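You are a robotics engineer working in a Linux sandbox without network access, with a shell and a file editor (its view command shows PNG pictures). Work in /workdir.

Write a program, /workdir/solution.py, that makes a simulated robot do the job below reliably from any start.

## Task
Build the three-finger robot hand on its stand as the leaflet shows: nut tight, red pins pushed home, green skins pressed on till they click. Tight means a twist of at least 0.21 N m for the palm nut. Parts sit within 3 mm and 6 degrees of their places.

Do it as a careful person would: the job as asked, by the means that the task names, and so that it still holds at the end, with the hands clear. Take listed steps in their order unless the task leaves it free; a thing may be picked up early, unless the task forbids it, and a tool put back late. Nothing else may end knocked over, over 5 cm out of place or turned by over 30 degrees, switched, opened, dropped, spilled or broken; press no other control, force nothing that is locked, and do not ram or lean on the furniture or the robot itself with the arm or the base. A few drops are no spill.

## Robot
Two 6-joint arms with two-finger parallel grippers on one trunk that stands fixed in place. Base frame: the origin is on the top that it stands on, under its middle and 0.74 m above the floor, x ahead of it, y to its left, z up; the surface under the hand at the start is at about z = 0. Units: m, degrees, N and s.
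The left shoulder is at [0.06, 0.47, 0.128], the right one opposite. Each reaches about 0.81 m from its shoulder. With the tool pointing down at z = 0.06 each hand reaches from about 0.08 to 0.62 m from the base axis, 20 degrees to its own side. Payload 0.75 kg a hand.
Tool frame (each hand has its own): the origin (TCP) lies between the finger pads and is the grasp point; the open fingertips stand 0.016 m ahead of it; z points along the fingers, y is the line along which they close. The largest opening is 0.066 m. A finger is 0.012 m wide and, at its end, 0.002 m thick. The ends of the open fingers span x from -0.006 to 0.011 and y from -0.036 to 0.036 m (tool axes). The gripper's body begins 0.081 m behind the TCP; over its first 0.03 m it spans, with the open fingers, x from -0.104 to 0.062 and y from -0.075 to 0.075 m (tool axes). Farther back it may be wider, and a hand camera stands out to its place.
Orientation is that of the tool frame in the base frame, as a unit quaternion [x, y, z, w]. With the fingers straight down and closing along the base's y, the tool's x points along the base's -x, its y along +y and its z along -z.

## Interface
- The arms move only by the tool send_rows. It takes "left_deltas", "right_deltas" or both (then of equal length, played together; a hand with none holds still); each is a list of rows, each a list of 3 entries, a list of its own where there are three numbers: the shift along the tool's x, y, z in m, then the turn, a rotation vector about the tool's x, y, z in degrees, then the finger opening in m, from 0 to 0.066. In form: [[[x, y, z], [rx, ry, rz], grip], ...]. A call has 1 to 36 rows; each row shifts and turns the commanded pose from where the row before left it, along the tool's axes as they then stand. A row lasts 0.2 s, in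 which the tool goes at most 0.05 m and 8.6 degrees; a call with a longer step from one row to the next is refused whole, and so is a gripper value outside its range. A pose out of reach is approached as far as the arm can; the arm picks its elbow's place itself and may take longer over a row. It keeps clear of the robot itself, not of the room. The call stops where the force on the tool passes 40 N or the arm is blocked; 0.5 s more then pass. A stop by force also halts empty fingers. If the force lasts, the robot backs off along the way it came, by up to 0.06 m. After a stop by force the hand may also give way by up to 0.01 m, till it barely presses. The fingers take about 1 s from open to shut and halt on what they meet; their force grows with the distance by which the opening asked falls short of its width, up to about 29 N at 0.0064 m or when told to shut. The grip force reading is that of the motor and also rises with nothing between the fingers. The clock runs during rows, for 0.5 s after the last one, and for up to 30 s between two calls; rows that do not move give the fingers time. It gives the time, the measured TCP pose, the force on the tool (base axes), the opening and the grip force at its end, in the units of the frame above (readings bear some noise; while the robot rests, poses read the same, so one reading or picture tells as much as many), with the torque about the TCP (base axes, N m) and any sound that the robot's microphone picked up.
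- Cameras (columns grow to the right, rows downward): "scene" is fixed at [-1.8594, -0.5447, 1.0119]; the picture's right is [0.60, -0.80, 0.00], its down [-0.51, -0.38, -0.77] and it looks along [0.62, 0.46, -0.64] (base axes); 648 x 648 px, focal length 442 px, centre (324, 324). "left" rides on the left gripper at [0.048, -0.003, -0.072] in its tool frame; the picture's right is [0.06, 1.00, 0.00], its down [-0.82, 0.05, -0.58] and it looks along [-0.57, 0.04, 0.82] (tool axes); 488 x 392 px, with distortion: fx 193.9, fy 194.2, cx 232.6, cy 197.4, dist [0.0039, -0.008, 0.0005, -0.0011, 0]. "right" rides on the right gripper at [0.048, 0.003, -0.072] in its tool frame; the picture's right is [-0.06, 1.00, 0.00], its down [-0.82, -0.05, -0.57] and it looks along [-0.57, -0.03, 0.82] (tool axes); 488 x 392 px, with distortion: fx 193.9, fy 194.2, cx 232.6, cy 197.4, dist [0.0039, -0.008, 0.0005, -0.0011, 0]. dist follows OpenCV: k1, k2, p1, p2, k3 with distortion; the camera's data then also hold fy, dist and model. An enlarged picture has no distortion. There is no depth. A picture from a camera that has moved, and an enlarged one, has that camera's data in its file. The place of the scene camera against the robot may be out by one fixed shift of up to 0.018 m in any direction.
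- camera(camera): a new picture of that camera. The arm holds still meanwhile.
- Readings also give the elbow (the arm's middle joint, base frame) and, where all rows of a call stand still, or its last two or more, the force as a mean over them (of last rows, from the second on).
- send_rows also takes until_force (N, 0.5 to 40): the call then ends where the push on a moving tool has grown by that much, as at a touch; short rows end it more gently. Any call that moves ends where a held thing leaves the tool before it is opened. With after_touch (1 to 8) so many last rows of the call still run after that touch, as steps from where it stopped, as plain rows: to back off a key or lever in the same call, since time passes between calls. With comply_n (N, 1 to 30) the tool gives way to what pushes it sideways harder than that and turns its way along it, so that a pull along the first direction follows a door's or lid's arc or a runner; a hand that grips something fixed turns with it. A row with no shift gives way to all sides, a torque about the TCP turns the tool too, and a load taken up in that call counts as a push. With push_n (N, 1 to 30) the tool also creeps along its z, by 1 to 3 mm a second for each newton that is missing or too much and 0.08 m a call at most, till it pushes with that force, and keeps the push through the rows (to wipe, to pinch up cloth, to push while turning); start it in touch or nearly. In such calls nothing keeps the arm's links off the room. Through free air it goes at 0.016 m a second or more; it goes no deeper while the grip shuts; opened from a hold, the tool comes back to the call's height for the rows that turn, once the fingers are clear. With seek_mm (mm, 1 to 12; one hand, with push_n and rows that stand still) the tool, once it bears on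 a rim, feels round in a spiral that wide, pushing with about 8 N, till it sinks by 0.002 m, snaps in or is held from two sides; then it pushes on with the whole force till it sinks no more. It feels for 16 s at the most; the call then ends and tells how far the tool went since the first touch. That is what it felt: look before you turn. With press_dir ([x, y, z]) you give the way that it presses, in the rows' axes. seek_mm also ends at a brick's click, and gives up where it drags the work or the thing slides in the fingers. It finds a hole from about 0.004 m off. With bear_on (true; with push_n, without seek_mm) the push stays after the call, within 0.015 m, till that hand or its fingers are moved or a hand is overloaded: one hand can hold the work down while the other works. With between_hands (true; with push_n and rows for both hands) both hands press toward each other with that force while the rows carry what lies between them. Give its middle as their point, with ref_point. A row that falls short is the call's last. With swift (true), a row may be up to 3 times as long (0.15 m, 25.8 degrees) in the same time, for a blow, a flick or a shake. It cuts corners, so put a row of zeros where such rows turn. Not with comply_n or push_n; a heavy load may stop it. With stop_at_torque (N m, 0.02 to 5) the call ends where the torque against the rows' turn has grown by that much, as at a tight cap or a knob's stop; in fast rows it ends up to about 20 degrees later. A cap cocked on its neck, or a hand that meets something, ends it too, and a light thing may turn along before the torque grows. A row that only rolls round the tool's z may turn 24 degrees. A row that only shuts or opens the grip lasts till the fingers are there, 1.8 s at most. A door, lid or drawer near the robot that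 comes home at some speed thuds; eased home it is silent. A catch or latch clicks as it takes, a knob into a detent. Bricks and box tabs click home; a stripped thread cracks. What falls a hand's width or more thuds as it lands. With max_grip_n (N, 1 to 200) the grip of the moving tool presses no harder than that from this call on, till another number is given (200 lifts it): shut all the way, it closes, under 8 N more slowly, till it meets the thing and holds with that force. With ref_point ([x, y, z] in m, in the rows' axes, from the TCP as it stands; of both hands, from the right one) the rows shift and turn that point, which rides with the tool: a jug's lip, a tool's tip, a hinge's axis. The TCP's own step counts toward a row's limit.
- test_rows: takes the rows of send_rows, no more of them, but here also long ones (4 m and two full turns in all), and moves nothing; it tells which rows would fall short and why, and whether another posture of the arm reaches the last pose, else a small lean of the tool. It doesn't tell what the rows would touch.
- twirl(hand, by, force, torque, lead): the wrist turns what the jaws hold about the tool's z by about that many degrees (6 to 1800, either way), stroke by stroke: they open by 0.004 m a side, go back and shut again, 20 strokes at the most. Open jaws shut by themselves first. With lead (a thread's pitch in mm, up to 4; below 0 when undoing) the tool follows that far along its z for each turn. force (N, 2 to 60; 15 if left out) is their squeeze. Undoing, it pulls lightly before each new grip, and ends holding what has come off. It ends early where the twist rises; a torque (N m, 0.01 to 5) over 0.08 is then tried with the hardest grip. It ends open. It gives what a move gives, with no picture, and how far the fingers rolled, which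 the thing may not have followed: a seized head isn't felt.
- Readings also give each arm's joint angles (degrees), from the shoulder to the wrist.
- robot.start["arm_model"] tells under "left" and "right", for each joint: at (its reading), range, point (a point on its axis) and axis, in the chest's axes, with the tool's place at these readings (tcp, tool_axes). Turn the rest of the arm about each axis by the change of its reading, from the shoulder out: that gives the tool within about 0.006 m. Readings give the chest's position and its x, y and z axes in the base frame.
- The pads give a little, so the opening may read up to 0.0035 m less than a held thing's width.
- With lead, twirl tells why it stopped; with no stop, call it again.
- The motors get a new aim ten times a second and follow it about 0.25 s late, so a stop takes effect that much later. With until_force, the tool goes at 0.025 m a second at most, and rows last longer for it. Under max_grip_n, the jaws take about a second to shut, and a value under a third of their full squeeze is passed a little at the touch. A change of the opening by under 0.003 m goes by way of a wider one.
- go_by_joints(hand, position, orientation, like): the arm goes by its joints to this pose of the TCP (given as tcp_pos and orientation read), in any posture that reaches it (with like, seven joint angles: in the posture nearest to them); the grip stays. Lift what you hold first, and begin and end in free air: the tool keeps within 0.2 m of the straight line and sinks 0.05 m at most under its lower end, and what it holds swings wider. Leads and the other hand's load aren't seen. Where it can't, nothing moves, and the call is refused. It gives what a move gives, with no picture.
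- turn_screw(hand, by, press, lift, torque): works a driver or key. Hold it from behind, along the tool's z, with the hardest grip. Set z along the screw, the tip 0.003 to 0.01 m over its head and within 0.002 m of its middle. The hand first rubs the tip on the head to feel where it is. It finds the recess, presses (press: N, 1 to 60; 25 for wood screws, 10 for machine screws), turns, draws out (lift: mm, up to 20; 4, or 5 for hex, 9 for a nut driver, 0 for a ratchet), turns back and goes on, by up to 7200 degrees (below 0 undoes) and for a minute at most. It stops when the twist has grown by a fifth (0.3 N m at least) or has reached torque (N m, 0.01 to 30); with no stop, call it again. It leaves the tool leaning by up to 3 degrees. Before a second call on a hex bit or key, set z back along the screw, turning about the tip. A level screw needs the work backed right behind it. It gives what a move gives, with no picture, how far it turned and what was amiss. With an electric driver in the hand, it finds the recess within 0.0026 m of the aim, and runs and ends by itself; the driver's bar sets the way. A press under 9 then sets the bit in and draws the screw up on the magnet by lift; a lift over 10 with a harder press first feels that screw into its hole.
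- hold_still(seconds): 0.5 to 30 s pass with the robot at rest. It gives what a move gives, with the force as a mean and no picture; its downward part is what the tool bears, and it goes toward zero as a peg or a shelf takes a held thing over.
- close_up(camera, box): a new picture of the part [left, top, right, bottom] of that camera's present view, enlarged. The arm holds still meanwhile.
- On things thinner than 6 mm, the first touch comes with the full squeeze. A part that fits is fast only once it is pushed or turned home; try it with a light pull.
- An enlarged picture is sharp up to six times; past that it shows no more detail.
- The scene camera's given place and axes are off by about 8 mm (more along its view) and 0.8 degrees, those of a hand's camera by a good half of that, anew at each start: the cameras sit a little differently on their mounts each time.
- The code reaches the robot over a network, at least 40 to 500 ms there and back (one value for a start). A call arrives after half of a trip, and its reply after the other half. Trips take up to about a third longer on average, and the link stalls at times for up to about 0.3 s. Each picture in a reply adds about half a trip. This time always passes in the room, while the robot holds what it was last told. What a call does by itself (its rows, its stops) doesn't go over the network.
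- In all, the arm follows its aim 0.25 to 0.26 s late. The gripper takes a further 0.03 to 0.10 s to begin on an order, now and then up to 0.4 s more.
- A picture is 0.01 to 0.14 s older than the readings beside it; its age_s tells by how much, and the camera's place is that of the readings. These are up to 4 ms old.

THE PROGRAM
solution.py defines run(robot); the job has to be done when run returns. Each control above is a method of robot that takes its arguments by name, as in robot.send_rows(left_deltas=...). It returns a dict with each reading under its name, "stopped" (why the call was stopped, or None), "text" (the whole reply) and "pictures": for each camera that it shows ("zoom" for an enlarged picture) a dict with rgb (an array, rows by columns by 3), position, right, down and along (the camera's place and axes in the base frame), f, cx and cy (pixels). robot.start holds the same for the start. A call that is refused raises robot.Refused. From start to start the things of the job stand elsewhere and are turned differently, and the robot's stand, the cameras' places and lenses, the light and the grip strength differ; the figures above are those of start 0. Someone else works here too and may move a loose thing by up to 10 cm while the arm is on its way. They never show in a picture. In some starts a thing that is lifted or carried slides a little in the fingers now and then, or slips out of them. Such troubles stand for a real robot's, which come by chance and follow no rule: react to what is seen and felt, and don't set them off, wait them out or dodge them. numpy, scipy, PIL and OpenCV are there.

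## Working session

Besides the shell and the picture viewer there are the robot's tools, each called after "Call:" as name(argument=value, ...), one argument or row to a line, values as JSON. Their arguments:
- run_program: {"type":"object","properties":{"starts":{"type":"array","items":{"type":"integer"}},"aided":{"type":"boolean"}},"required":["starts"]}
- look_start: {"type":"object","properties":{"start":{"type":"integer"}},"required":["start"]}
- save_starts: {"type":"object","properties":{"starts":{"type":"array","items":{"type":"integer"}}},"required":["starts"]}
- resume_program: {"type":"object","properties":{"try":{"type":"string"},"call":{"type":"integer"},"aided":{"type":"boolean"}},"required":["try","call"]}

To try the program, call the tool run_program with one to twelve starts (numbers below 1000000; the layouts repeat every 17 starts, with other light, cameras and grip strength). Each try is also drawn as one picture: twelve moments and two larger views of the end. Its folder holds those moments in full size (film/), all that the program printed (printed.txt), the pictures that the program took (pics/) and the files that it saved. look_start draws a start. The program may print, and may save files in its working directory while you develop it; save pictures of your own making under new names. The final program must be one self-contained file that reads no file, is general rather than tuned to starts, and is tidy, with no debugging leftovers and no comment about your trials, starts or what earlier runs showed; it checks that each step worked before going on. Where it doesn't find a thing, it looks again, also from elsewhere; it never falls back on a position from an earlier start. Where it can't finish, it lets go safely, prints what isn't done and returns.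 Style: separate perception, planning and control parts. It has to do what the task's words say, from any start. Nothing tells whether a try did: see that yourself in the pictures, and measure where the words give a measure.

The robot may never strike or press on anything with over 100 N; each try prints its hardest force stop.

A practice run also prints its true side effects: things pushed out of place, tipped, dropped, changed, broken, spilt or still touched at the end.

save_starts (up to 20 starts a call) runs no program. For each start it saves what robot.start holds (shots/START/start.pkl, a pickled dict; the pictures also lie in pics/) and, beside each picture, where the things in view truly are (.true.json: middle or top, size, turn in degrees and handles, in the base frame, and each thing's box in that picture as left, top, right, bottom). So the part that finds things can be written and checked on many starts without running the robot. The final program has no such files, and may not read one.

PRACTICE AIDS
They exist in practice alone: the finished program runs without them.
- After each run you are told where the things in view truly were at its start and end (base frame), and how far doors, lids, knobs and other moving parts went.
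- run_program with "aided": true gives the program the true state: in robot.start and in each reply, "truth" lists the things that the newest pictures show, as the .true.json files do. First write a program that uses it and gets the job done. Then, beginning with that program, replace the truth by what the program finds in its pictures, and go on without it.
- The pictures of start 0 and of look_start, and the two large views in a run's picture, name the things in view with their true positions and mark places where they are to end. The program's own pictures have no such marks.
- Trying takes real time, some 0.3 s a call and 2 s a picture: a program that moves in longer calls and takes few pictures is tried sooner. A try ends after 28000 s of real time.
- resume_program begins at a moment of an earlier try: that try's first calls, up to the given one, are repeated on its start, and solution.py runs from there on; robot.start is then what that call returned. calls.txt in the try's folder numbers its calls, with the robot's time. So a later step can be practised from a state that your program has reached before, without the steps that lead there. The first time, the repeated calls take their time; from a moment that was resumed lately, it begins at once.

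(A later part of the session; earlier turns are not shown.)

View /tmp/m.png

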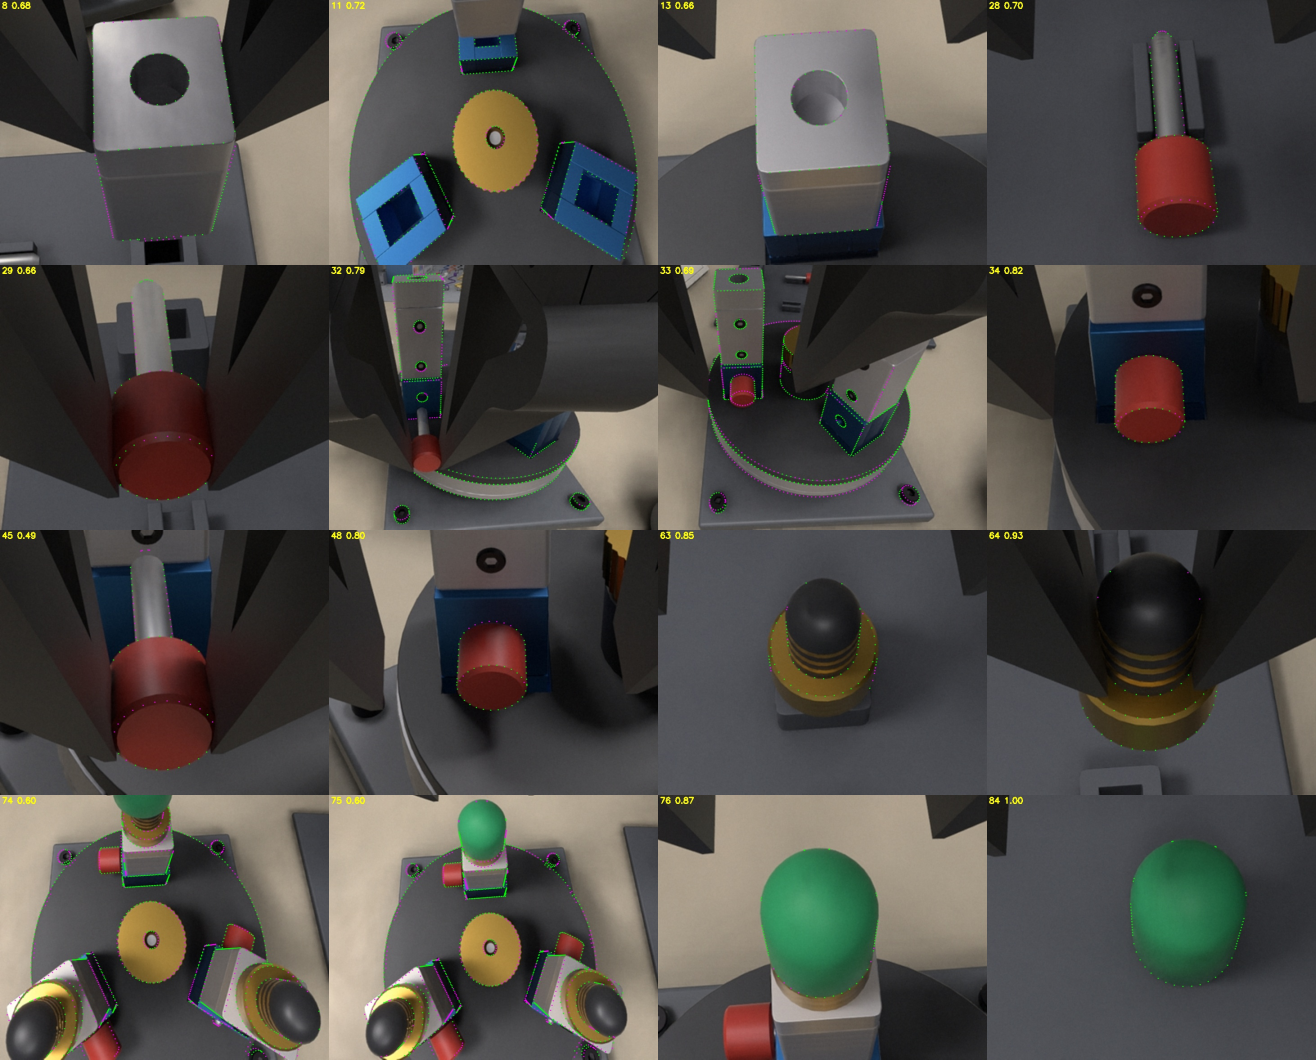

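```bash
cd /workdir && ls && wc -l src/*.py dev/*.py
```

```text
__pycache__
all_truth.txt
dev
pics
runs
shots
solution.py
src
start0
  230 src/a_geometry.py
  160 src/b_parts.py
  199 src/c_vision.py
  106 src/d_eye.py
  132 src/d_plan.py
  242 src/e_control.py
  270 src/f_job.py
   61 dev/ba.py
   62 dev/base.py
   98 dev/devtools.py
   57 dev/exp.py
   31 dev/exp2.py
   26 dev/kin.py
   47 dev/lib.py
   15 dev/mont.py
    4 dev/sub.py
   13 dev/v.py
 1753 total
```

```bash
cd /workdir && cat src/a_geometry.py src/b_parts.py
```

```text
"""Builds the three-finger robot hand on its stand, in the order of the leaflet.

Lengths are in millimetres and angles in degrees, except where the robot is spoken to.
"""
from dataclasses import dataclass

import cv2
import numpy as np
from scipy.spatial import ConvexHull
from scipy.spatial.transform import Rotation


# ======================================================================================
# Geometry
# ======================================================================================

def frame(position=(0, 0, 0), turn=(0, 0, 0)):
    """A pose from a position and a rotation vector in degrees."""
    pose = np.eye(4)
    pose[:3, :3] = cv2.Rodrigues(np.radians(np.asarray(turn, float)))[0]
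    pose[:3, 3] = position
    return pose


def shift(x=0.0, y=0.0, z=0.0):
    return frame((x, y, z))


def spin(x=0.0, y=0.0, z=0.0):
    return frame(turn=(x, y, z))


def inverse(pose):
    back = np.eye(4)
    back[:3, :3] = pose[:3, :3].T
    back[:3, 3] = -pose[:3, :3].T @ pose[:3, 3]
    return back


def carry(pose, points):
    return np.asarray(points, float) @ pose[:3, :3].T + pose[:3, 3]


def turn_of(pose):
    return Rotation.from_matrix(pose[:3, :3]).as_rotvec(degrees=True)


def offset_of(pose):
    """Shift and rotation vector of a pose, as six numbers."""
    return np.r_[pose[:3, 3], turn_of(pose)]


def heading(pose):
    return np.degrees(np.arctan2(pose[1, 0], pose[0, 0]))


def lean(pose):
    return np.degrees(np.arccos(np.clip(pose[2, 2], -1, 1)))


def wrap(angle, period=360.0):
    return (angle + period / 2) % period - period / 2


def unit(vectors):
    vectors = np.asarray(vectors, float)
    return vectors / np.maximum(np.linalg.norm(vectors, axis=-1, keepdims=True), 1e-12)


class Shape:
    """A rigid thing as the edges that it shows and the convex solids with which it hides others."""

    SPACING = 1.5

    def __init__(self, detail=12.0):
        self.detail = detail                    # the most pixels to a millimetre at which its edges look smooth
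        self.creases = np.zeros((0, 4, 3))      # point, tangent and the normals of both faces
        self.fillets = np.zeros(0)              # the radius with which each crease is rounded
        self.rounds = np.zeros((0, 3, 3))       # point on the axis, axis, (radius, normal's radial and axial part)
        self.solids = []                        # (plane normals, plane offsets, centre, radius, windows)

    def add(self, other, pose=np.eye(4)):
        turn = pose[:3, :3]
        creases = other.creases @ turn.T
        creases[:, 0] += pose[:3, 3]
        rounds = other.rounds.copy()
        rounds[:, 0], rounds[:, 1] = carry(pose, rounds[:, 0]), rounds[:, 1] @ turn.T
        self.creases = np.concatenate([self.creases, creases])
        self.fillets = np.concatenate([self.fillets, other.fillets])
        self.rounds = np.concatenate([self.rounds, rounds])
        for normals, offsets, centre, radius, windows in other.solids:
            normals, windows = normals @ turn.T, [(back @ inverse(pose), half) for back, half in windows]
            self.solids.append((normals, offsets + normals @ pose[:3, 3], carry(pose, centre), radius, windows))
        return self

    def corners(self):
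        return np.concatenate([self.creases[:, 0], self.rounds[:, 0]])

    def _crease(self, points, tangents, one, other, fillet):
        rows = np.stack(np.broadcast_arrays(points, tangents, one, other), axis=1)
        self.creases = np.concatenate([self.creases, rows])
        self.fillets = np.concatenate([self.fillets, np.full(len(rows), float(fillet))])

    def line(self, start, end, one, other, spacing=SPACING, fillet=0.0):
        start, end = np.asarray(start, float), np.asarray(end, float)
        length = np.linalg.norm(end - start)
        count = max(1, int(round((length - 1.5) / spacing)))
        margin = min((0.75 + fillet) / length, 0.4)
        along = margin + (1 - 2 * margin) * (np.arange(count) + 0.5) / count
        self._crease(start + along[:, None] * (end - start), unit(end - start), unit(one), unit(other), fillet)
        return self

    def rim(self, length, width, z, spacing=SPACING):
        """A rectangular outline on a face that looks up."""
        corners = [(sx * length / 2, sy * width / 2, z) for sx, sy in ((1, 1), (-1, 1), (-1, -1), (1, -1))]
        for i in range(4):
            self.line(corners[i - 1], corners[i], (0, 0, 1), (0, 0, 1), spacing)
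        return self

    def ring(self, radius, z, one=(0, 1), other=(0, 1), spacing=SPACING, fillet=0.0):
        """A circle about z; the faces' normals are given by their radial and axial part."""
        count = max(20, int(2 * np.pi * radius / spacing))
        angle = (np.arange(count) + 0.5) * 2 * np.pi / count
        out = np.stack([np.cos(angle), np.sin(angle), 0 * angle], axis=1)
        up = np.array([0.0, 0.0, 1.0])
        faces = [out * face[0] + up * face[1] for face in (one, other)]
        self._crease(out * radius + up * z, np.cross(up, out), *faces, fillet)
        return self

    def box(self, length, width, bottom, top, spacing=SPACING, fillet=0.0):
        half = np.array([length, width, top - bottom]) / 2
        centre = np.array([0, 0, (bottom + top) / 2])
        axes = np.eye(3)
        for i in range(3):
            j, k = (i + 1) % 3, (i + 2) % 3
            for one in (axes[j], -axes[j]):
                for other in (axes[k], -axes[k]):
                    middle = centre + (one + other) * half
                    self.line(middle - axes[i] * half, middle + axes[i] * half, one, other, spacing, fillet)
        normals = np.vstack([axes, -axes])
        self.solids.append((normals, normals @ centre + np.tile(half, 2), centre, np.linalg.norm(half), []))
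        return self

    def hull(self, corners):
        """A solid round these corners that shows no edges of its own."""
        corners = np.asarray(corners, float)
        planes = np.unique(ConvexHull(corners).equations.round(6), axis=0)
        centre = corners.mean(0)
        self.solids.append((planes[:, :3], -planes[:, 3], centre, np.linalg.norm(corners - centre, axis=1).max(), []))
        return self

    def turned(self, profile, spacing=SPACING, fillet=0.0):
        """A convex body about z, from its (radius, z) corners, bottom to top."""
        profile = np.array([(0, profile[0][1])] + list(profile) + [(0, profile[-1][1])], float)
        steps = np.diff(profile, axis=0)
        lengths = np.linalg.norm(steps, axis=1)
        faces = unit(np.stack([steps[:, 1], -steps[:, 0]], axis=1))
        angle = np.arange(16) * np.pi / 8
        normals, offsets = [(0, 0, -1), (0, 0, 1)], [-profile[0, 1], profile[-1, 1]]
        for i in range(1, len(steps)):
            if lengths[i] > 0 and lengths[i - 1] > 0 and faces[i] @ faces[i - 1] < 0.8:
                self.ring(*profile[i], faces[i - 1], faces[i], spacing, fillet)
            if i == len(steps) - 1:
                break
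            count = max(1, int(round(lengths[i] / spacing)))
            for radius, z in profile[i] + steps[i] * ((np.arange(count) + 0.5) / count)[:, None]:
                row = [[(0, 0, z), (0, 0, 1), (radius, *faces[i])]]
                self.rounds = np.concatenate([self.rounds, row])
            normals += [(faces[i][0] * np.cos(a), faces[i][0] * np.sin(a), faces[i][1]) for a in angle]
            offsets += [faces[i] @ (profile[i] * (0.98, 1))] * len(angle)
        centre = np.array([0, 0, (profile[0, 1] + profile[-1, 1]) / 2])
        radius = np.linalg.norm(profile - (0, centre[2]), axis=1).max()
        self.solids.append((np.array(normals, float), np.array(offsets), centre, radius, []))
        return self

    def window(self, pose, length, width, bottom, top):
        """A rectangular opening right through the solid that was added last."""
        self.solids[-1][4].append((inverse(pose), np.array([length, width]) / 2))
        return self.add(Shape().rim(length, width, bottom).rim(length, width, top), pose)

    def edges(self, eye):
        """Points and tangents of the creases and outlines that the eye sees."""
        corner, tangent, one, other = self.creases.transpose(1, 0, 2)
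        sight = unit(eye - corner)
        faces = np.stack([(sight * one).sum(1), (sight * other).sum(1)])
        facing = faces.max(0) > 0.03
        grazing = unit(np.cross(tangent, sight))
        grazing *= np.sign((grazing * (one + other)).sum(1, keepdims=True))
        bulge = np.where(faces.min(0)[:, None] > 0.03, unit(one + other), grazing)
        rounded = corner + (bulge - one - other) * self.fillets[:, None]
        points, tangents = [rounded[facing]], [tangent[facing]]
        corners = [corner[facing]]
        base, axis, (radius, radial, axial) = self.rounds[:, 0], self.rounds[:, 1], self.rounds[:, 2].T
        height = ((eye - base) * axis).sum(1)
        aside = eye - base - axis * height[:, None]
        cosine = (radius - axial * height / np.maximum(radial, 1e-6)) / np.maximum(np.linalg.norm(aside, axis=1), 1e-6)
        real = np.abs(cosine) < 1
        sine = np.sqrt(np.maximum(1 - cosine ** 2, 0))
        for side in (1, -1):
            out = unit(aside) * cosine[:, None] + np.cross(axis, unit(aside)) * (side * sine)[:, None]
            point = base + out * radius[:, None]
            points.append(point[real])
            corners.append(point[real])
            tangents.append(unit(np.cross(out * radial[:, None] + axis * axial[:, None], eye - point))[real])
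        shown = ~self.hides(np.concatenate(corners), eye)
        return np.concatenate(points)[shown], np.concatenate(tangents)[shown]

    def clearance(self, points):
        """How far the nearest of the points stays from the solids, roughly."""
        return min((points @ normals.T - offsets).max(1).min() for normals, offsets, *_ in self.solids)

    def hides(self, points, eye, grown=-0.12):
        """Which of the points the solids hide from the eye."""
        hidden = np.zeros(len(points), bool)
        rays = eye - points
        span = np.maximum((rays ** 2).sum(1), 1e-9)
        for normals, offsets, centre, radius, windows in self.solids:
            nearest = np.clip(((centre - points) * rays).sum(1) / span, 0, 1)
            miss = np.linalg.norm(points + rays * nearest[:, None] - centre, axis=1)
            near = np.flatnonzero((miss < radius + max(grown, 0)) & ~hidden)
            if len(near):
                room, rate = offsets + grown - points[near] @ normals.T, rays[near] @ normals.T
                reach = room / np.where(np.abs(rate) < 1e-9, 1e-9, rate)
                enter = np.where(rate <= -1e-9, reach, 0).max(1)
                leave = np.where(rate > -1e-9, reach, 1).min(1)
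                hidden[near] = enter < leave
                for back, half in windows:
                    ends = carry(back, points[near] + rays[near] * np.clip([enter, leave], 0, 1)[..., None])
                    hidden[near] &= (np.abs(ends[..., :2]) > half - grown).any(axis=(0, 2))
        return hidden


# ======================================================================================
# The parts, as measured. Each has its origin in the middle of the face that it comes to rest on.
# ======================================================================================

def dome(radius, z):
    return [(radius * np.cos(a), z + radius * np.sin(a)) for a in np.radians([0, 15, 30, 45, 60, 75, 85])]


def make_stand():
    shape = Shape().turned([(60, 36.1), (60, 50)], spacing=2).turned([(2.85, 50), (2.85, 82.1), (2, 83.2)])
    for k in range(3):
        shape.add(Shape().rim(31.1, 25.1, 50), spin(z=120 * k) @ shift(38))
    for k in range(4):
        shape.add(Shape().turned([(4.4, 14), (4.4, 18.8)]), spin(z=90 * k) @ shift(54.1, 54.1))
    return shape


def make_knuckle():
    shape = Shape().box(30, 23.8, 1, 9.9).box(21.9, 23.8, 9.9, 41).rim(12.3, 10.6, 41)
    for side in (90, -90):
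        shape.add(Shape().ring(3.1, 11.9), shift(z=30.1) @ spin(x=side))
    return shape


def make_cover():
    shape = Shape().turned([(59.85, 0), (59.85, 5)], spacing=2)
    for k in range(3):
        shape.window(spin(z=120 * k) @ shift(38), 23.3, 25.35, 0, 5)
    return shape.turned([(14.8, 5), (14.8, 23)]).ring(3.55, 23)


def make_nut():
    return Shape(detail=3.5).turned([(14.8, 1.8), (14.8, 13.9)]).ring(3.25, 13.9)


def make_link():
    shape = Shape().box(21.8, 19.8, 0, 45.7, fillet=0.4).ring(4.36, 45.7).box(11.5, 9.8, -21, 0)
    for side in (90, -90):
        for z in (7.6, 27.6):
            shape.add(Shape().ring(2.83, 10.25), shift(z=z) @ spin(x=side))
    return shape


def make_pin():
    return Shape().turned([(6.47, 0), (6.47, 12.05)], fillet=1.2).turned([(1.2, -26), (2.53, -24), (2.53, 0)])


def make_core():
    shape = Shape().turned([(3, -9), (4, -8), (4, 0)]).turned([(9.42, 0), (9.42, 8.8), (8.9, 9.6)])
    return shape.turned([(5.97, 9.6)] + dome(5.97, 21.3))


def make_skin():
    return Shape().turned([(9.4, 0)] + dome(9.4, 17.6))


def make_knuckle_kit():
    return Shape().box(220, 220, 0, 7, spacing=4)


def make_finger_kit():
    shape = Shape().box(200, 220, 0, 7, spacing=4)
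    for x in (-62, 0, 62):
        shape.add(Shape().box(20.3, 18.4, 7, 29.6), shift(x, 80)).add(Shape().box(16.3, 16.3, 7, 17.6), shift(x, -32))
    return shape


def make_finger_outlines(gap):
    """The outlines of both fingertips as their camera sees them, in the tool's frame."""
    shape, facing = Shape(), (0.5, 0, -1)
    for side in (1, -1):
        y = gap / 2
        shape.line((-2.35, side * (y + 0.1), 15), (-16, side * (y + 4), -24), facing, facing, 1.0)
        shape.line((-2, side * y, 16), (8, side * y, 16), facing, facing, 0.6)
        shape.line((7.8, side * (y + 2.4), 15), (13.1, side * (y + 13), -9), facing, facing, 1.0)
    return shape


def slab(xs, ys, zs):
    return [(x, y, z) for x in xs for y in ys for z in zs]


WEDGE = slab((-2, 8), (0, 2), [16]) + slab((-19.5, 22.5), (4.5, 26), [-38]) + slab((-27, 26), (6.5, 28), [-63])
LOBE = slab((20, 30), (5, 27), [-44]) + slab((20, 33), (6, 28), [-54]) + slab((20, 29), (6.5, 28), [-66])
BODY = np.array(slab((-17, 23), (-75, -40, 0, 40, 75), (-81, -105)) + slab((45, 62), (-9, 9), (-70, -90))
                + slab((-60, -82, -104), (-32, 0, 32), (-100, -140)), float)


def make_fingers(gap):
    """Both fingers as solids."""
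    shape = Shape()
    for side in (1, -1):
        for corners in (WEDGE, LOBE):
            shape.hull((np.array(corners) + (0, gap / 2, 0)) * (1, side, 1))
    return shape


def finger_points(gap):
    """Points all through both fingers, bar their ends."""
    corners = np.array(WEDGE) + (0, gap / 2, 0)
    one, other = np.triu_indices(len(corners), 1)
    points = np.concatenate([corners[one] + share * (corners[other] - corners[one]) for share in np.linspace(0, 1, 13)])
    points = np.concatenate([points[points[:, 2] < 4], np.array(LOBE) + (0, gap / 2, 0)])
    return np.concatenate([points, points * (1, -1, 1)])


def make_mast():
    """The robot's own mast, which leans back from its foot."""
    shape = Shape().turned([(60, 0), (60, 30), (48, 70), (36, 115)])
    return shape.add(Shape().turned([(22, 0), (22, 600)]), shift(-18, 0, 100) @ spin(y=-16.7))


@dataclass(eq=False)
class Kind:
    """What is known of one sort of part, in its own frame."""
    name: str
    shape: Shape
    turns: tuple        # the turns about z that leave it alike; none for a round part
    width: float        # between the fingers
    tips: float         # where the fingertips grip it
    foot: float         # its lowest point
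    top: float
    plunge: float       # the way from the first touch to its seat


KNUCKLE = Kind("knuckle", make_knuckle(), (0, 180), 23.8, 27, 0, 41, 10)
COVER = Kind("cover", make_cover(), (0, 120, 240), 29.6, 13, 0, 23, 33)
NUT = Kind("nut", make_nut(), (), 29.7, 5, 0, 14, 10)
LINK = Kind("link", make_link(), (0, 180), 19.8, 33, -21, 45.7, 21)
PIN = Kind("pin", make_pin(), (), 12.9, 0, -26, 12, 26)
CORE = Kind("core", make_core(), (), 18.8, 3.5, -9, 27.3, 9)
SKIN = Kind("skin", make_skin(), (), 18.8, 7, 0, 27, 17)


@dataclass(eq=False)
class Part:
    """One part with its place in the kit and its seat on the stand."""
    kind: Kind
    slot: np.ndarray
    seat: np.ndarray
    state: str = "kit"


def leaflet():
    """The parts in the order of their assembly, for the knuckle kit and for the finger kit."""
    fingers = [spin(z=120 * k) @ shift(38) for k in range(3)]
    columns = (-62, 0, 62)
    palm = [Part(KNUCKLE, shift(x, -62, 7), finger @ shift(z=40)) for x, finger in zip((-66, 0, 66), fingers)]
    palm += [Part(COVER, shift(-38, 38.2, 7) @ spin(z=90), shift(z=50)), Part(NUT, shift(68, 55, 7), shift(z=73))]
    digits = [Part(kind, shift(x) @ slot, finger @ seat) for kind, slot, seat in (
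        (LINK, shift(0, 80, 29.7), shift(z=81)),
        (PIN, shift(0, 16, 13.75) @ spin(x=90), shift(0, 11.9, 70.1) @ spin(x=-90)),
        (CORE, shift(0, -32, 17.7), shift(z=126.7)),
        (SKIN, shift(0, -76.1, 7.45), shift(z=136.3))) for x, finger in zip(columns, fingers)]
    return palm, digits


STAND, MAST = make_stand(), make_mast()
```

```bash
cd /workdir && cat src/c_vision.py src/d_eye.py
```

```text
# ======================================================================================
# Perception: pictures and fitting shapes to them
# ======================================================================================

class Picture:
    """One undistorted picture of a hand camera."""

    def __init__(self, data):
        rgb = np.ascontiguousarray(data["rgb"])
        self.f = float(data["f"])
        self.centre = np.array([data["cx"], data["cy"]], float) - 0.5
        if data.get("dist") is not None:
            lens = np.array([[self.f, 0, self.centre[0]], [0, data.get("fy", self.f), self.centre[1]], [0, 0, 1]])
            ideal = np.array([[self.f, 0, self.centre[0]], [0, self.f, self.centre[1]], [0, 0, 1]])
            maps = cv2.initUndistortRectifyMap(lens, np.array(data["dist"], float), None, ideal, rgb.shape[1::-1], cv2.CV_32F)
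            rgb = cv2.remap(rgb, *maps, cv2.INTER_CUBIC, borderMode=cv2.BORDER_REPLICATE)
        self.rgb = rgb
        self.size = np.array(rgb.shape[1::-1])
        self.tones = cv2.GaussianBlur(np.sqrt(rgb.astype(np.float32) + 12) * 16, (0, 0), 0.7)
        self.grain = max(float(np.median(np.linalg.norm(np.diff(self.tones, axis=1), axis=2))), 0.25)

    def project(self, points):
        return self.centre + self.f * points[..., :2] / np.maximum(points[..., 2:], 1.0)

    def rays(self, pixels):
        pixels = (np.asarray(pixels, float) - self.centre) / self.f
        return np.concatenate([pixels, np.ones_like(pixels[..., :1])], axis=-1)

    def holds(self, pixels, margin=3):
        return ((pixels > margin) & (pixels < self.size - 1 - margin)).all(axis=-1)

    def sample(self, image, pixels):
        pixels = np.asarray(pixels, np.float32)
        return cv2.remap(image, pixels[..., 0], pixels[..., 1], cv2.INTER_LINEAR, borderMode=cv2.BORDER_REPLICATE)

    def contrast(self, pixels, normals, reach):
        """How strong an edge lies across each normal, in grains, at whole pixels up to the reach."""
        steps = np.arange(-reach - 1, reach + 2)
        line = pixels[:, None] + normals[:, None] * steps[None, :, None]
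        along = (normals[:, ::-1] * (1, -1))[:, None]
        tones = sum(self.sample(self.tones, line + along * side) for side in (-1.5, 0, 1.5)) / 3
        return np.linalg.norm(tones[:, 2:] - tones[:, :-2], axis=2) / (2 * self.grain)

    def crossings(self, pixels, normals, reach):
        """The edges along each normal: their distances and how far each can be trusted."""
        strength = self.contrast(pixels, normals, reach + 1)
        before, here, after = strength[:, :-2], strength[:, 1:-1], strength[:, 2:]
        peak = (here >= before) & (here > after)
        distance = np.arange(-reach, reach + 1) + 0.5 * (before - after) / np.minimum(before - 2 * here + after, -1e-6)
        trust = np.clip((here - 1.0) / 2.5, 0, 1) * np.sqrt(here / np.maximum(here.max(1, keepdims=True), 1e-6))
        return distance, np.where(peak, trust, 0)


def visible_edges(shape, pose, blockers=()):
    """Edge points and tangents of the posed shape that the camera sees, in the shape's frame."""
    points, tangents = shape.edges(inverse(pose)[:3, 3])
    seen = carry(pose, points)
    keep = (seen[:, 2] > 15) & (np.abs(seen[:, :2]) < 1.4 * seen[:, 2:]).all(1)
    for other, other_pose in blockers:
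        back = inverse(other_pose)
        keep[keep] = ~other.hides(carry(back, seen[keep]), back[:3, 3], grown=0.4)
    return points[keep], tangents[keep]


def edges_in(picture, pose, points, tangents):
    """Those edge points that lie in the picture, with their pixels and normals there."""
    seen = carry(pose, points)
    pixels = picture.project(seen)
    along = picture.project(seen + 0.1 * tangents @ pose[:3, :3].T) - pixels
    keep = picture.holds(pixels) & (np.linalg.norm(along, axis=1) > 0.012 * picture.f / seen[:, 2])
    return points[keep], pixels[keep], unit(along[keep])[:, ::-1] * (1, -1)


class Fit:
    """A shape's pose in the camera's frame, with the share of its edges that the pictures bear out."""

    def __init__(self, pose, score=0.0, count=0, doubt=None):
        self.pose, self.score, self.count, self.doubt = pose, score, count, doubt


def fit_shape(shape, guess, pictures, leeway, about=None, blockers=(), reaches=(8, 4, 2, 2), start=None):
    """Moves a shape onto the edges in pictures that were all taken from one place.

    leeway: how far the guess may be out, along and about the axes of the frame `about`.
    """
    about = guess if about is None else about
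    local = inverse(about) @ guess
    state = np.zeros(6) if start is None else offset_of(inverse(about) @ start @ inverse(local))
    stiffness = np.diag(1 / np.square(np.asarray(leeway, float)))
    pose = about @ frame(state[:3], state[3:]) @ local
    found = Fit(pose)
    for reach in reaches:
        edges = visible_edges(shape, pose, blockers)
        sets = []
        for picture in pictures:
            points, pixels, normals = edges_in(picture, pose, *edges)
            if len(points):
                sets.append((picture, points, pixels, normals, *picture.crossings(pixels, normals, reach)))
        if sum(len(entry[1]) for entry in sets) < 12:
            return Fit(pose)
        for width in np.linspace(0.6, 0.35, 4) * reach:
            system, pull, agreed = stiffness.copy(), -stiffness @ state, []
            for picture, points, pixels, normals, distance, trust in sets:
                seen = carry(pose, points)
                errors = distance - ((picture.project(seen) - pixels) * normals).sum(1)[:, None]
                weights = trust * np.exp(-0.5 * np.square(errors / width))
                best = (np.arange(len(points)), weights.argmax(1))
                error, weight = errors[best], weights[best] / (2.0 * width) ** 2
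                slope = np.c_[normals, -(normals * seen[:, :2]).sum(1) / seen[:, 2]] * picture.f / seen[:, 2:]
                slope, arm = slope @ about[:3, :3], carry(inverse(about), seen) - state[:3]
                jacobian = np.c_[slope, np.radians(np.cross(arm, slope))]
                system += jacobian.T @ (jacobian * weight[:, None])
                pull += jacobian.T @ (weight * error)
                agreed.append(np.minimum(2 * trust[best], 1) * (np.abs(error) < 1.0))
            state = state + np.linalg.solve(system, pull)
            pose = about @ frame(state[:3], state[3:]) @ local
        agreed = np.concatenate(agreed)
        found = Fit(pose, agreed.mean(), len(agreed), np.linalg.inv(system))
    return found


def slide_onto(shape, guess, picture, reach, blockers=(), tries=3):
    """Poses at which the shape, slid across the picture by up to reach pixels, lies best on its edges."""
    points, pixels, normals = edges_in(picture, guess, *visible_edges(shape, guess, blockers))
    if len(points) < 12:
        return [guess]
    every = max(1, len(points) // 400)
    pixels, normals = pixels[::every], normals[::every]
    span = int(reach * 1.42) + 2
    strength = np.clip((picture.contrast(pixels, normals, span) - 1.0) / 4, 0, 1).astype(np.float32)
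    strength = cv2.GaussianBlur(strength, (7, 1), 1.5)
    grid = np.stack(np.meshgrid(*[np.arange(-reach, reach + 1)] * 2), axis=-1)
    index = np.rint(grid.reshape(-1, 2) @ normals.T).astype(int) + span
    votes = strength[np.arange(len(pixels)), index].mean(1).reshape(grid.shape[:2]).astype(np.float32)
    peaks = np.argwhere(votes >= cv2.dilate(votes, np.ones((7, 7))))
    peaks = sorted(peaks, key=lambda peak: -votes[tuple(peak)])[:tries]
    depth = carry(guess, points)[:, 2].mean()
    return [shift(*(grid[tuple(peak)] * depth / picture.f)) @ guess for peak in peaks
            if votes[tuple(peak)] > 0.7 * votes[tuple(peaks[0])]]


def edge_maps(picture, slack):
    """For eight directions, how near each pixel lies to an edge that runs across that direction."""
    dx, dy = (cv2.Sobel(picture.tones, cv2.CV_32F, *order, scale=0.125) for order in ((1, 0), (0, 1)))
    xx, xy, yy = (dx * dx).sum(2), (dx * dy).sum(2), (dy * dy).sum(2)
    direction = 0.5 * np.arctan2(2 * xy, xx - yy)
    strength = np.clip((np.sqrt(xx + yy) / picture.grain - 1.0) / 4, 0, 1)
    disc = cv2.getStructuringElement(cv2.MORPH_ELLIPSE, (2 * slack - 1, 2 * slack - 1))
    maps = []
    for angle in np.arange(8) * np.pi / 8:
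        aligned = strength * np.clip((np.cos(2 * (direction - angle)) - 0.6) / 0.25, 0, 1)
        near = cv2.GaussianBlur(cv2.dilate(aligned.astype(np.float32), disc), (0, 0), 0.6 * slack)
        maps.append(np.pad(near - 0.7 * cv2.blur(near, (12 * slack + 1,) * 2), 1))
    return np.array(maps)


def scan_for(shape, poses, camera, picture, reach, blockers=(), slack=3, tries=5):
    """The best places for a shape that rests in one of these poses, slid over the bench by up to reach."""
    maps, back, found = edge_maps(picture, slack), inverse(camera), []
    step = slack * carry(back, poses[0][:3, 3])[2] / picture.f
    line = np.arange(-int(reach / step), int(reach / step) + 1) * step
    slides = np.stack(np.meshgrid(line, line, [0.0]), axis=-1).reshape(-1, 3)
    free = np.ones(maps.shape[1:], bool)
    for other, other_pose in blockers:
        pixels = np.stack(np.meshgrid(*[np.arange(0, n, 4) for n in picture.size]), axis=-1)
        rays = carry(inverse(other_pose), 400 * picture.rays(pixels).reshape(-1, 3))
        hidden = other.hides(rays, inverse(other_pose)[:3, 3], grown=1.0).reshape(pixels.shape[:2])
        free &= cv2.resize(hidden.astype(np.uint8), free.shape[::-1]) == 0
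    maps = maps * free
    for pose in poses:
        points, tangents = shape.edges(inverse(back @ pose)[:3, 3])
        every = max(1, len(points) // 250)
        seen, tangents = carry(back @ pose, points[::every]), tangents[::every] @ (back @ pose)[:3, :3].T
        along = picture.project(seen + 0.1 * tangents) - picture.project(seen)
        sector = np.rint(np.arctan2(-along[:, 0], along[:, 1]) * 8 / np.pi).astype(int) % 8
        moved = seen.astype(np.float32) + (slides @ back[:3, :3].T).astype(np.float32)[:, None]
        pixels = np.clip(picture.project(moved) + 1.5, 0, picture.size + 1).astype(int)
        votes = maps[sector, pixels[..., 1], pixels[..., 0]].mean(1).reshape(len(line), -1)
        peaks = np.flatnonzero(votes >= cv2.dilate(votes, np.ones((5, 5))))
        found += [(votes.flat[peak], shift(*slides[peak]) @ pose) for peak in peaks[np.argsort(-votes.flat[peaks])[:tries]]]
    found.sort(key=lambda entry: -entry[0])
    return [pose for _, pose in found[:tries]]


def find_mount(picture, gap, nominal):
    """Where the camera truly sits on the hand, from the outlines of the dark fingers in its picture."""
    outlines, tool = make_finger_outlines(gap), inverse(nominal)
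    points, pixels, normals = edges_in(picture, tool, *visible_edges(outlines, tool))
    inside = np.c_[np.full(len(points), 1.0), np.sign(points[:, 1]) * (gap / 2 + 6), np.zeros(len(points))]
    normals *= np.sign(((pixels - picture.project(carry(tool, inside))) * normals).sum(1, keepdims=True))
    shifts = np.stack(np.meshgrid(*[np.arange(-n, n + 0.1, 1.0) for n in (9, 9, 18)]), axis=-1).reshape(-1, 3)
    pixels = picture.project(carry(tool, points)[None] + shifts[:, None])
    light = np.log(cv2.GaussianBlur(picture.rgb.astype(np.float32).mean(2), (0, 0), 1.0) + 10)
    step = picture.sample(light, pixels + 2 * normals) - picture.sample(light, pixels - 2 * normals)
    guess = shift(*shifts[np.clip(step, -0.3, 1.0).mean(1).argmax()]) @ tool
    found = fit_shape(outlines, guess, [picture], (3, 3, 3, 0.3, 0.3, 0.3), reaches=(3, 2, 2))
    return inverse(found.pose), found.score


# ======================================================================================
# Perception: where the hand truly is, and where things are against it
# ======================================================================================

class Calibration:
    """A Kalman filter over the joints' offsets, the fingers' place on the wrist and one landmark's pose."""

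    LANDMARK = slice(12, 18)

    def __init__(self, linkage):
        self.linkage = linkage
        self.state = np.zeros(18)
        self.doubt = np.diag(np.square([0.5, 0.7, 1.0, 2.5, 2.5, 2.5, 1.5, 1.5, 1.5, 0.6, 0.6, 0.6] + [1.0] * 6))
        self.anchor, self.joints = np.eye(4), None

    def tool(self, joints, state=None):
        state = self.state if state is None else state
        return self.linkage.pose(joints + state[:6]) @ frame(state[6:9], state[9:12])

    def joints_for(self, goal, near=None):
        goal = goal @ inverse(frame(self.state[6:9], self.state[9:12]))
        joints = self.linkage.posture(goal) if near is None else self.linkage.solve(goal, near + self.state[:6])
        return None if joints is None else joints - self.state[:6]

    def landmark(self, state=None):
        state = self.state if state is None else state
        return self.anchor @ frame(state[12:15], state[15:18])

    def adopt(self, pose):
        """Begins with a new landmark, of which it is known only that it rests level on the bench."""
        self.anchor, self.joints = shift(*pose[:2, 3]) @ spin(z=heading(pose)), None
        self.state[self.LANDMARK] = self.doubt[self.LANDMARK] = self.doubt[:, self.LANDMARK] = 0
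        self.doubt[self.LANDMARK, self.LANDMARK] = np.diag(np.square([50, 50, 1.2, 0.2, 0.2, 20]))

    def learn(self, joints, mount, fit):
        """Takes in a sighting of the landmark."""
        def misfit(state):
            return offset_of(inverse(self.landmark(state)) @ self.tool(joints, state) @ mount @ fit.pose)

        if self.joints is not None:
            travel = np.linalg.norm(joints - self.joints)
            drift = np.array([0.1, 0.1, 0.1, 0.02, 0.02, 0.04]) * np.sqrt(0.5 + travel / 4)
            self.doubt[self.LANDMARK, self.LANDMARK] += np.diag(np.square(drift))
        self.joints, prior = joints, self.state.copy()
        noise = fit.doubt + np.diag(np.square([0.12, 0.12, 0.15, 0.06, 0.06, 0.06]))
        for _ in range(3):
            error = misfit(self.state)
            slope = np.array([misfit(self.state + 1e-3 * axis) - error for axis in np.eye(18)]).T / 1e-3
            gain = self.doubt @ slope.T @ np.linalg.inv(slope @ self.doubt @ slope.T + noise)
            self.state = prior - gain @ (error + slope @ (prior - self.state))
        self.doubt -= gain @ slope @ self.doubt
        self.doubt = (self.doubt + self.doubt.T) / 2


class Eye:
    """The camera of one hand."""

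    def __init__(self, robot, arm):
        self.robot, self.arm = robot, arm
        data = robot.start["pictures"][arm.side]
        nominal = np.eye(4)
        nominal[:3, :3] = Rotation.from_matrix(np.array([data["right"], data["down"], data["along"]]).T).as_matrix()
        nominal[:3, 3] = np.array(data["position"]) * 1000
        self.lens = Picture(data)
        self.mount, self.mount_score = find_mount(self.lens, arm.gap, inverse(arm.pose) @ nominal)

    @property
    def pose(self):
        return self.arm.pose @ self.mount

    def fingers(self):
        return make_fingers(self.arm.gap), inverse(self.mount)

    def take(self, points, margin=6.0, detail=12.0):
        """An enlarged picture round these points of the camera's frame."""
        size = self.lens.size
        pixels = np.clip(self.lens.project(points), 0, size)
        scale = self.lens.f / np.median(points[:, 2])
        low, high = pixels.min(0) - margin * scale, pixels.max(0) + margin * scale
        span = size * np.clip(max(*((high - low) / size), scale / detail), 1 / 6, 1)
        corner = np.clip((low + high - span) / 2, 0, size - span)
        box = [int(round(value)) for value in (*corner, *(corner + span))]
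        return Picture(self.robot.close_up(camera=self.arm.side, box=box)["pictures"]["zoom"])

    def search(self, shape, poses, reach, blockers=()):
        """Finds a landmark anywhere within reach of the first pose; blockers are in the camera's frame."""
        corners = np.array([(x, y, 0) for x in (-reach, reach) for y in (-reach, reach)])
        points = (carry(poses[0], shape.corners())[::20, None] + corners).reshape(-1, 3)
        picture, back = self.take(carry(inverse(self.pose), points)), inverse(self.pose)
        fits = [fit_shape(shape, back @ pose, [picture], (20, 20, 10, 3, 3, 6), blockers=blockers, reaches=(10, 7, 5, 3, 2))
                for pose in scan_for(shape, poses, self.pose, picture, reach, blockers)]
        return max(fits, key=lambda fit: fit.score * np.sqrt(fit.count))

    def sight(self, shape, pose, leeway, blockers=(), reach=12.0):
        """Fits a shape that is expected at this pose in the camera's frame, give or take reach."""
        points = carry(pose, visible_edges(shape, pose, blockers)[0])
        points = points[self.lens.holds(self.lens.project(points))]
        if len(points) < 12:
            return Fit(pose)
        picture = self.take(points, max(reach / 2, 3), shape.detail)
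        pixels = int(reach * picture.f / np.median(points[:, 2]))
        fits = [fit_shape(shape, pose, [picture], leeway, blockers=blockers, reaches=(9, 6, 4, 2, 2), start=start)
                for start in slide_onto(shape, pose, picture, pixels, blockers)]
        return max(fits, key=lambda fit: fit.score)
```

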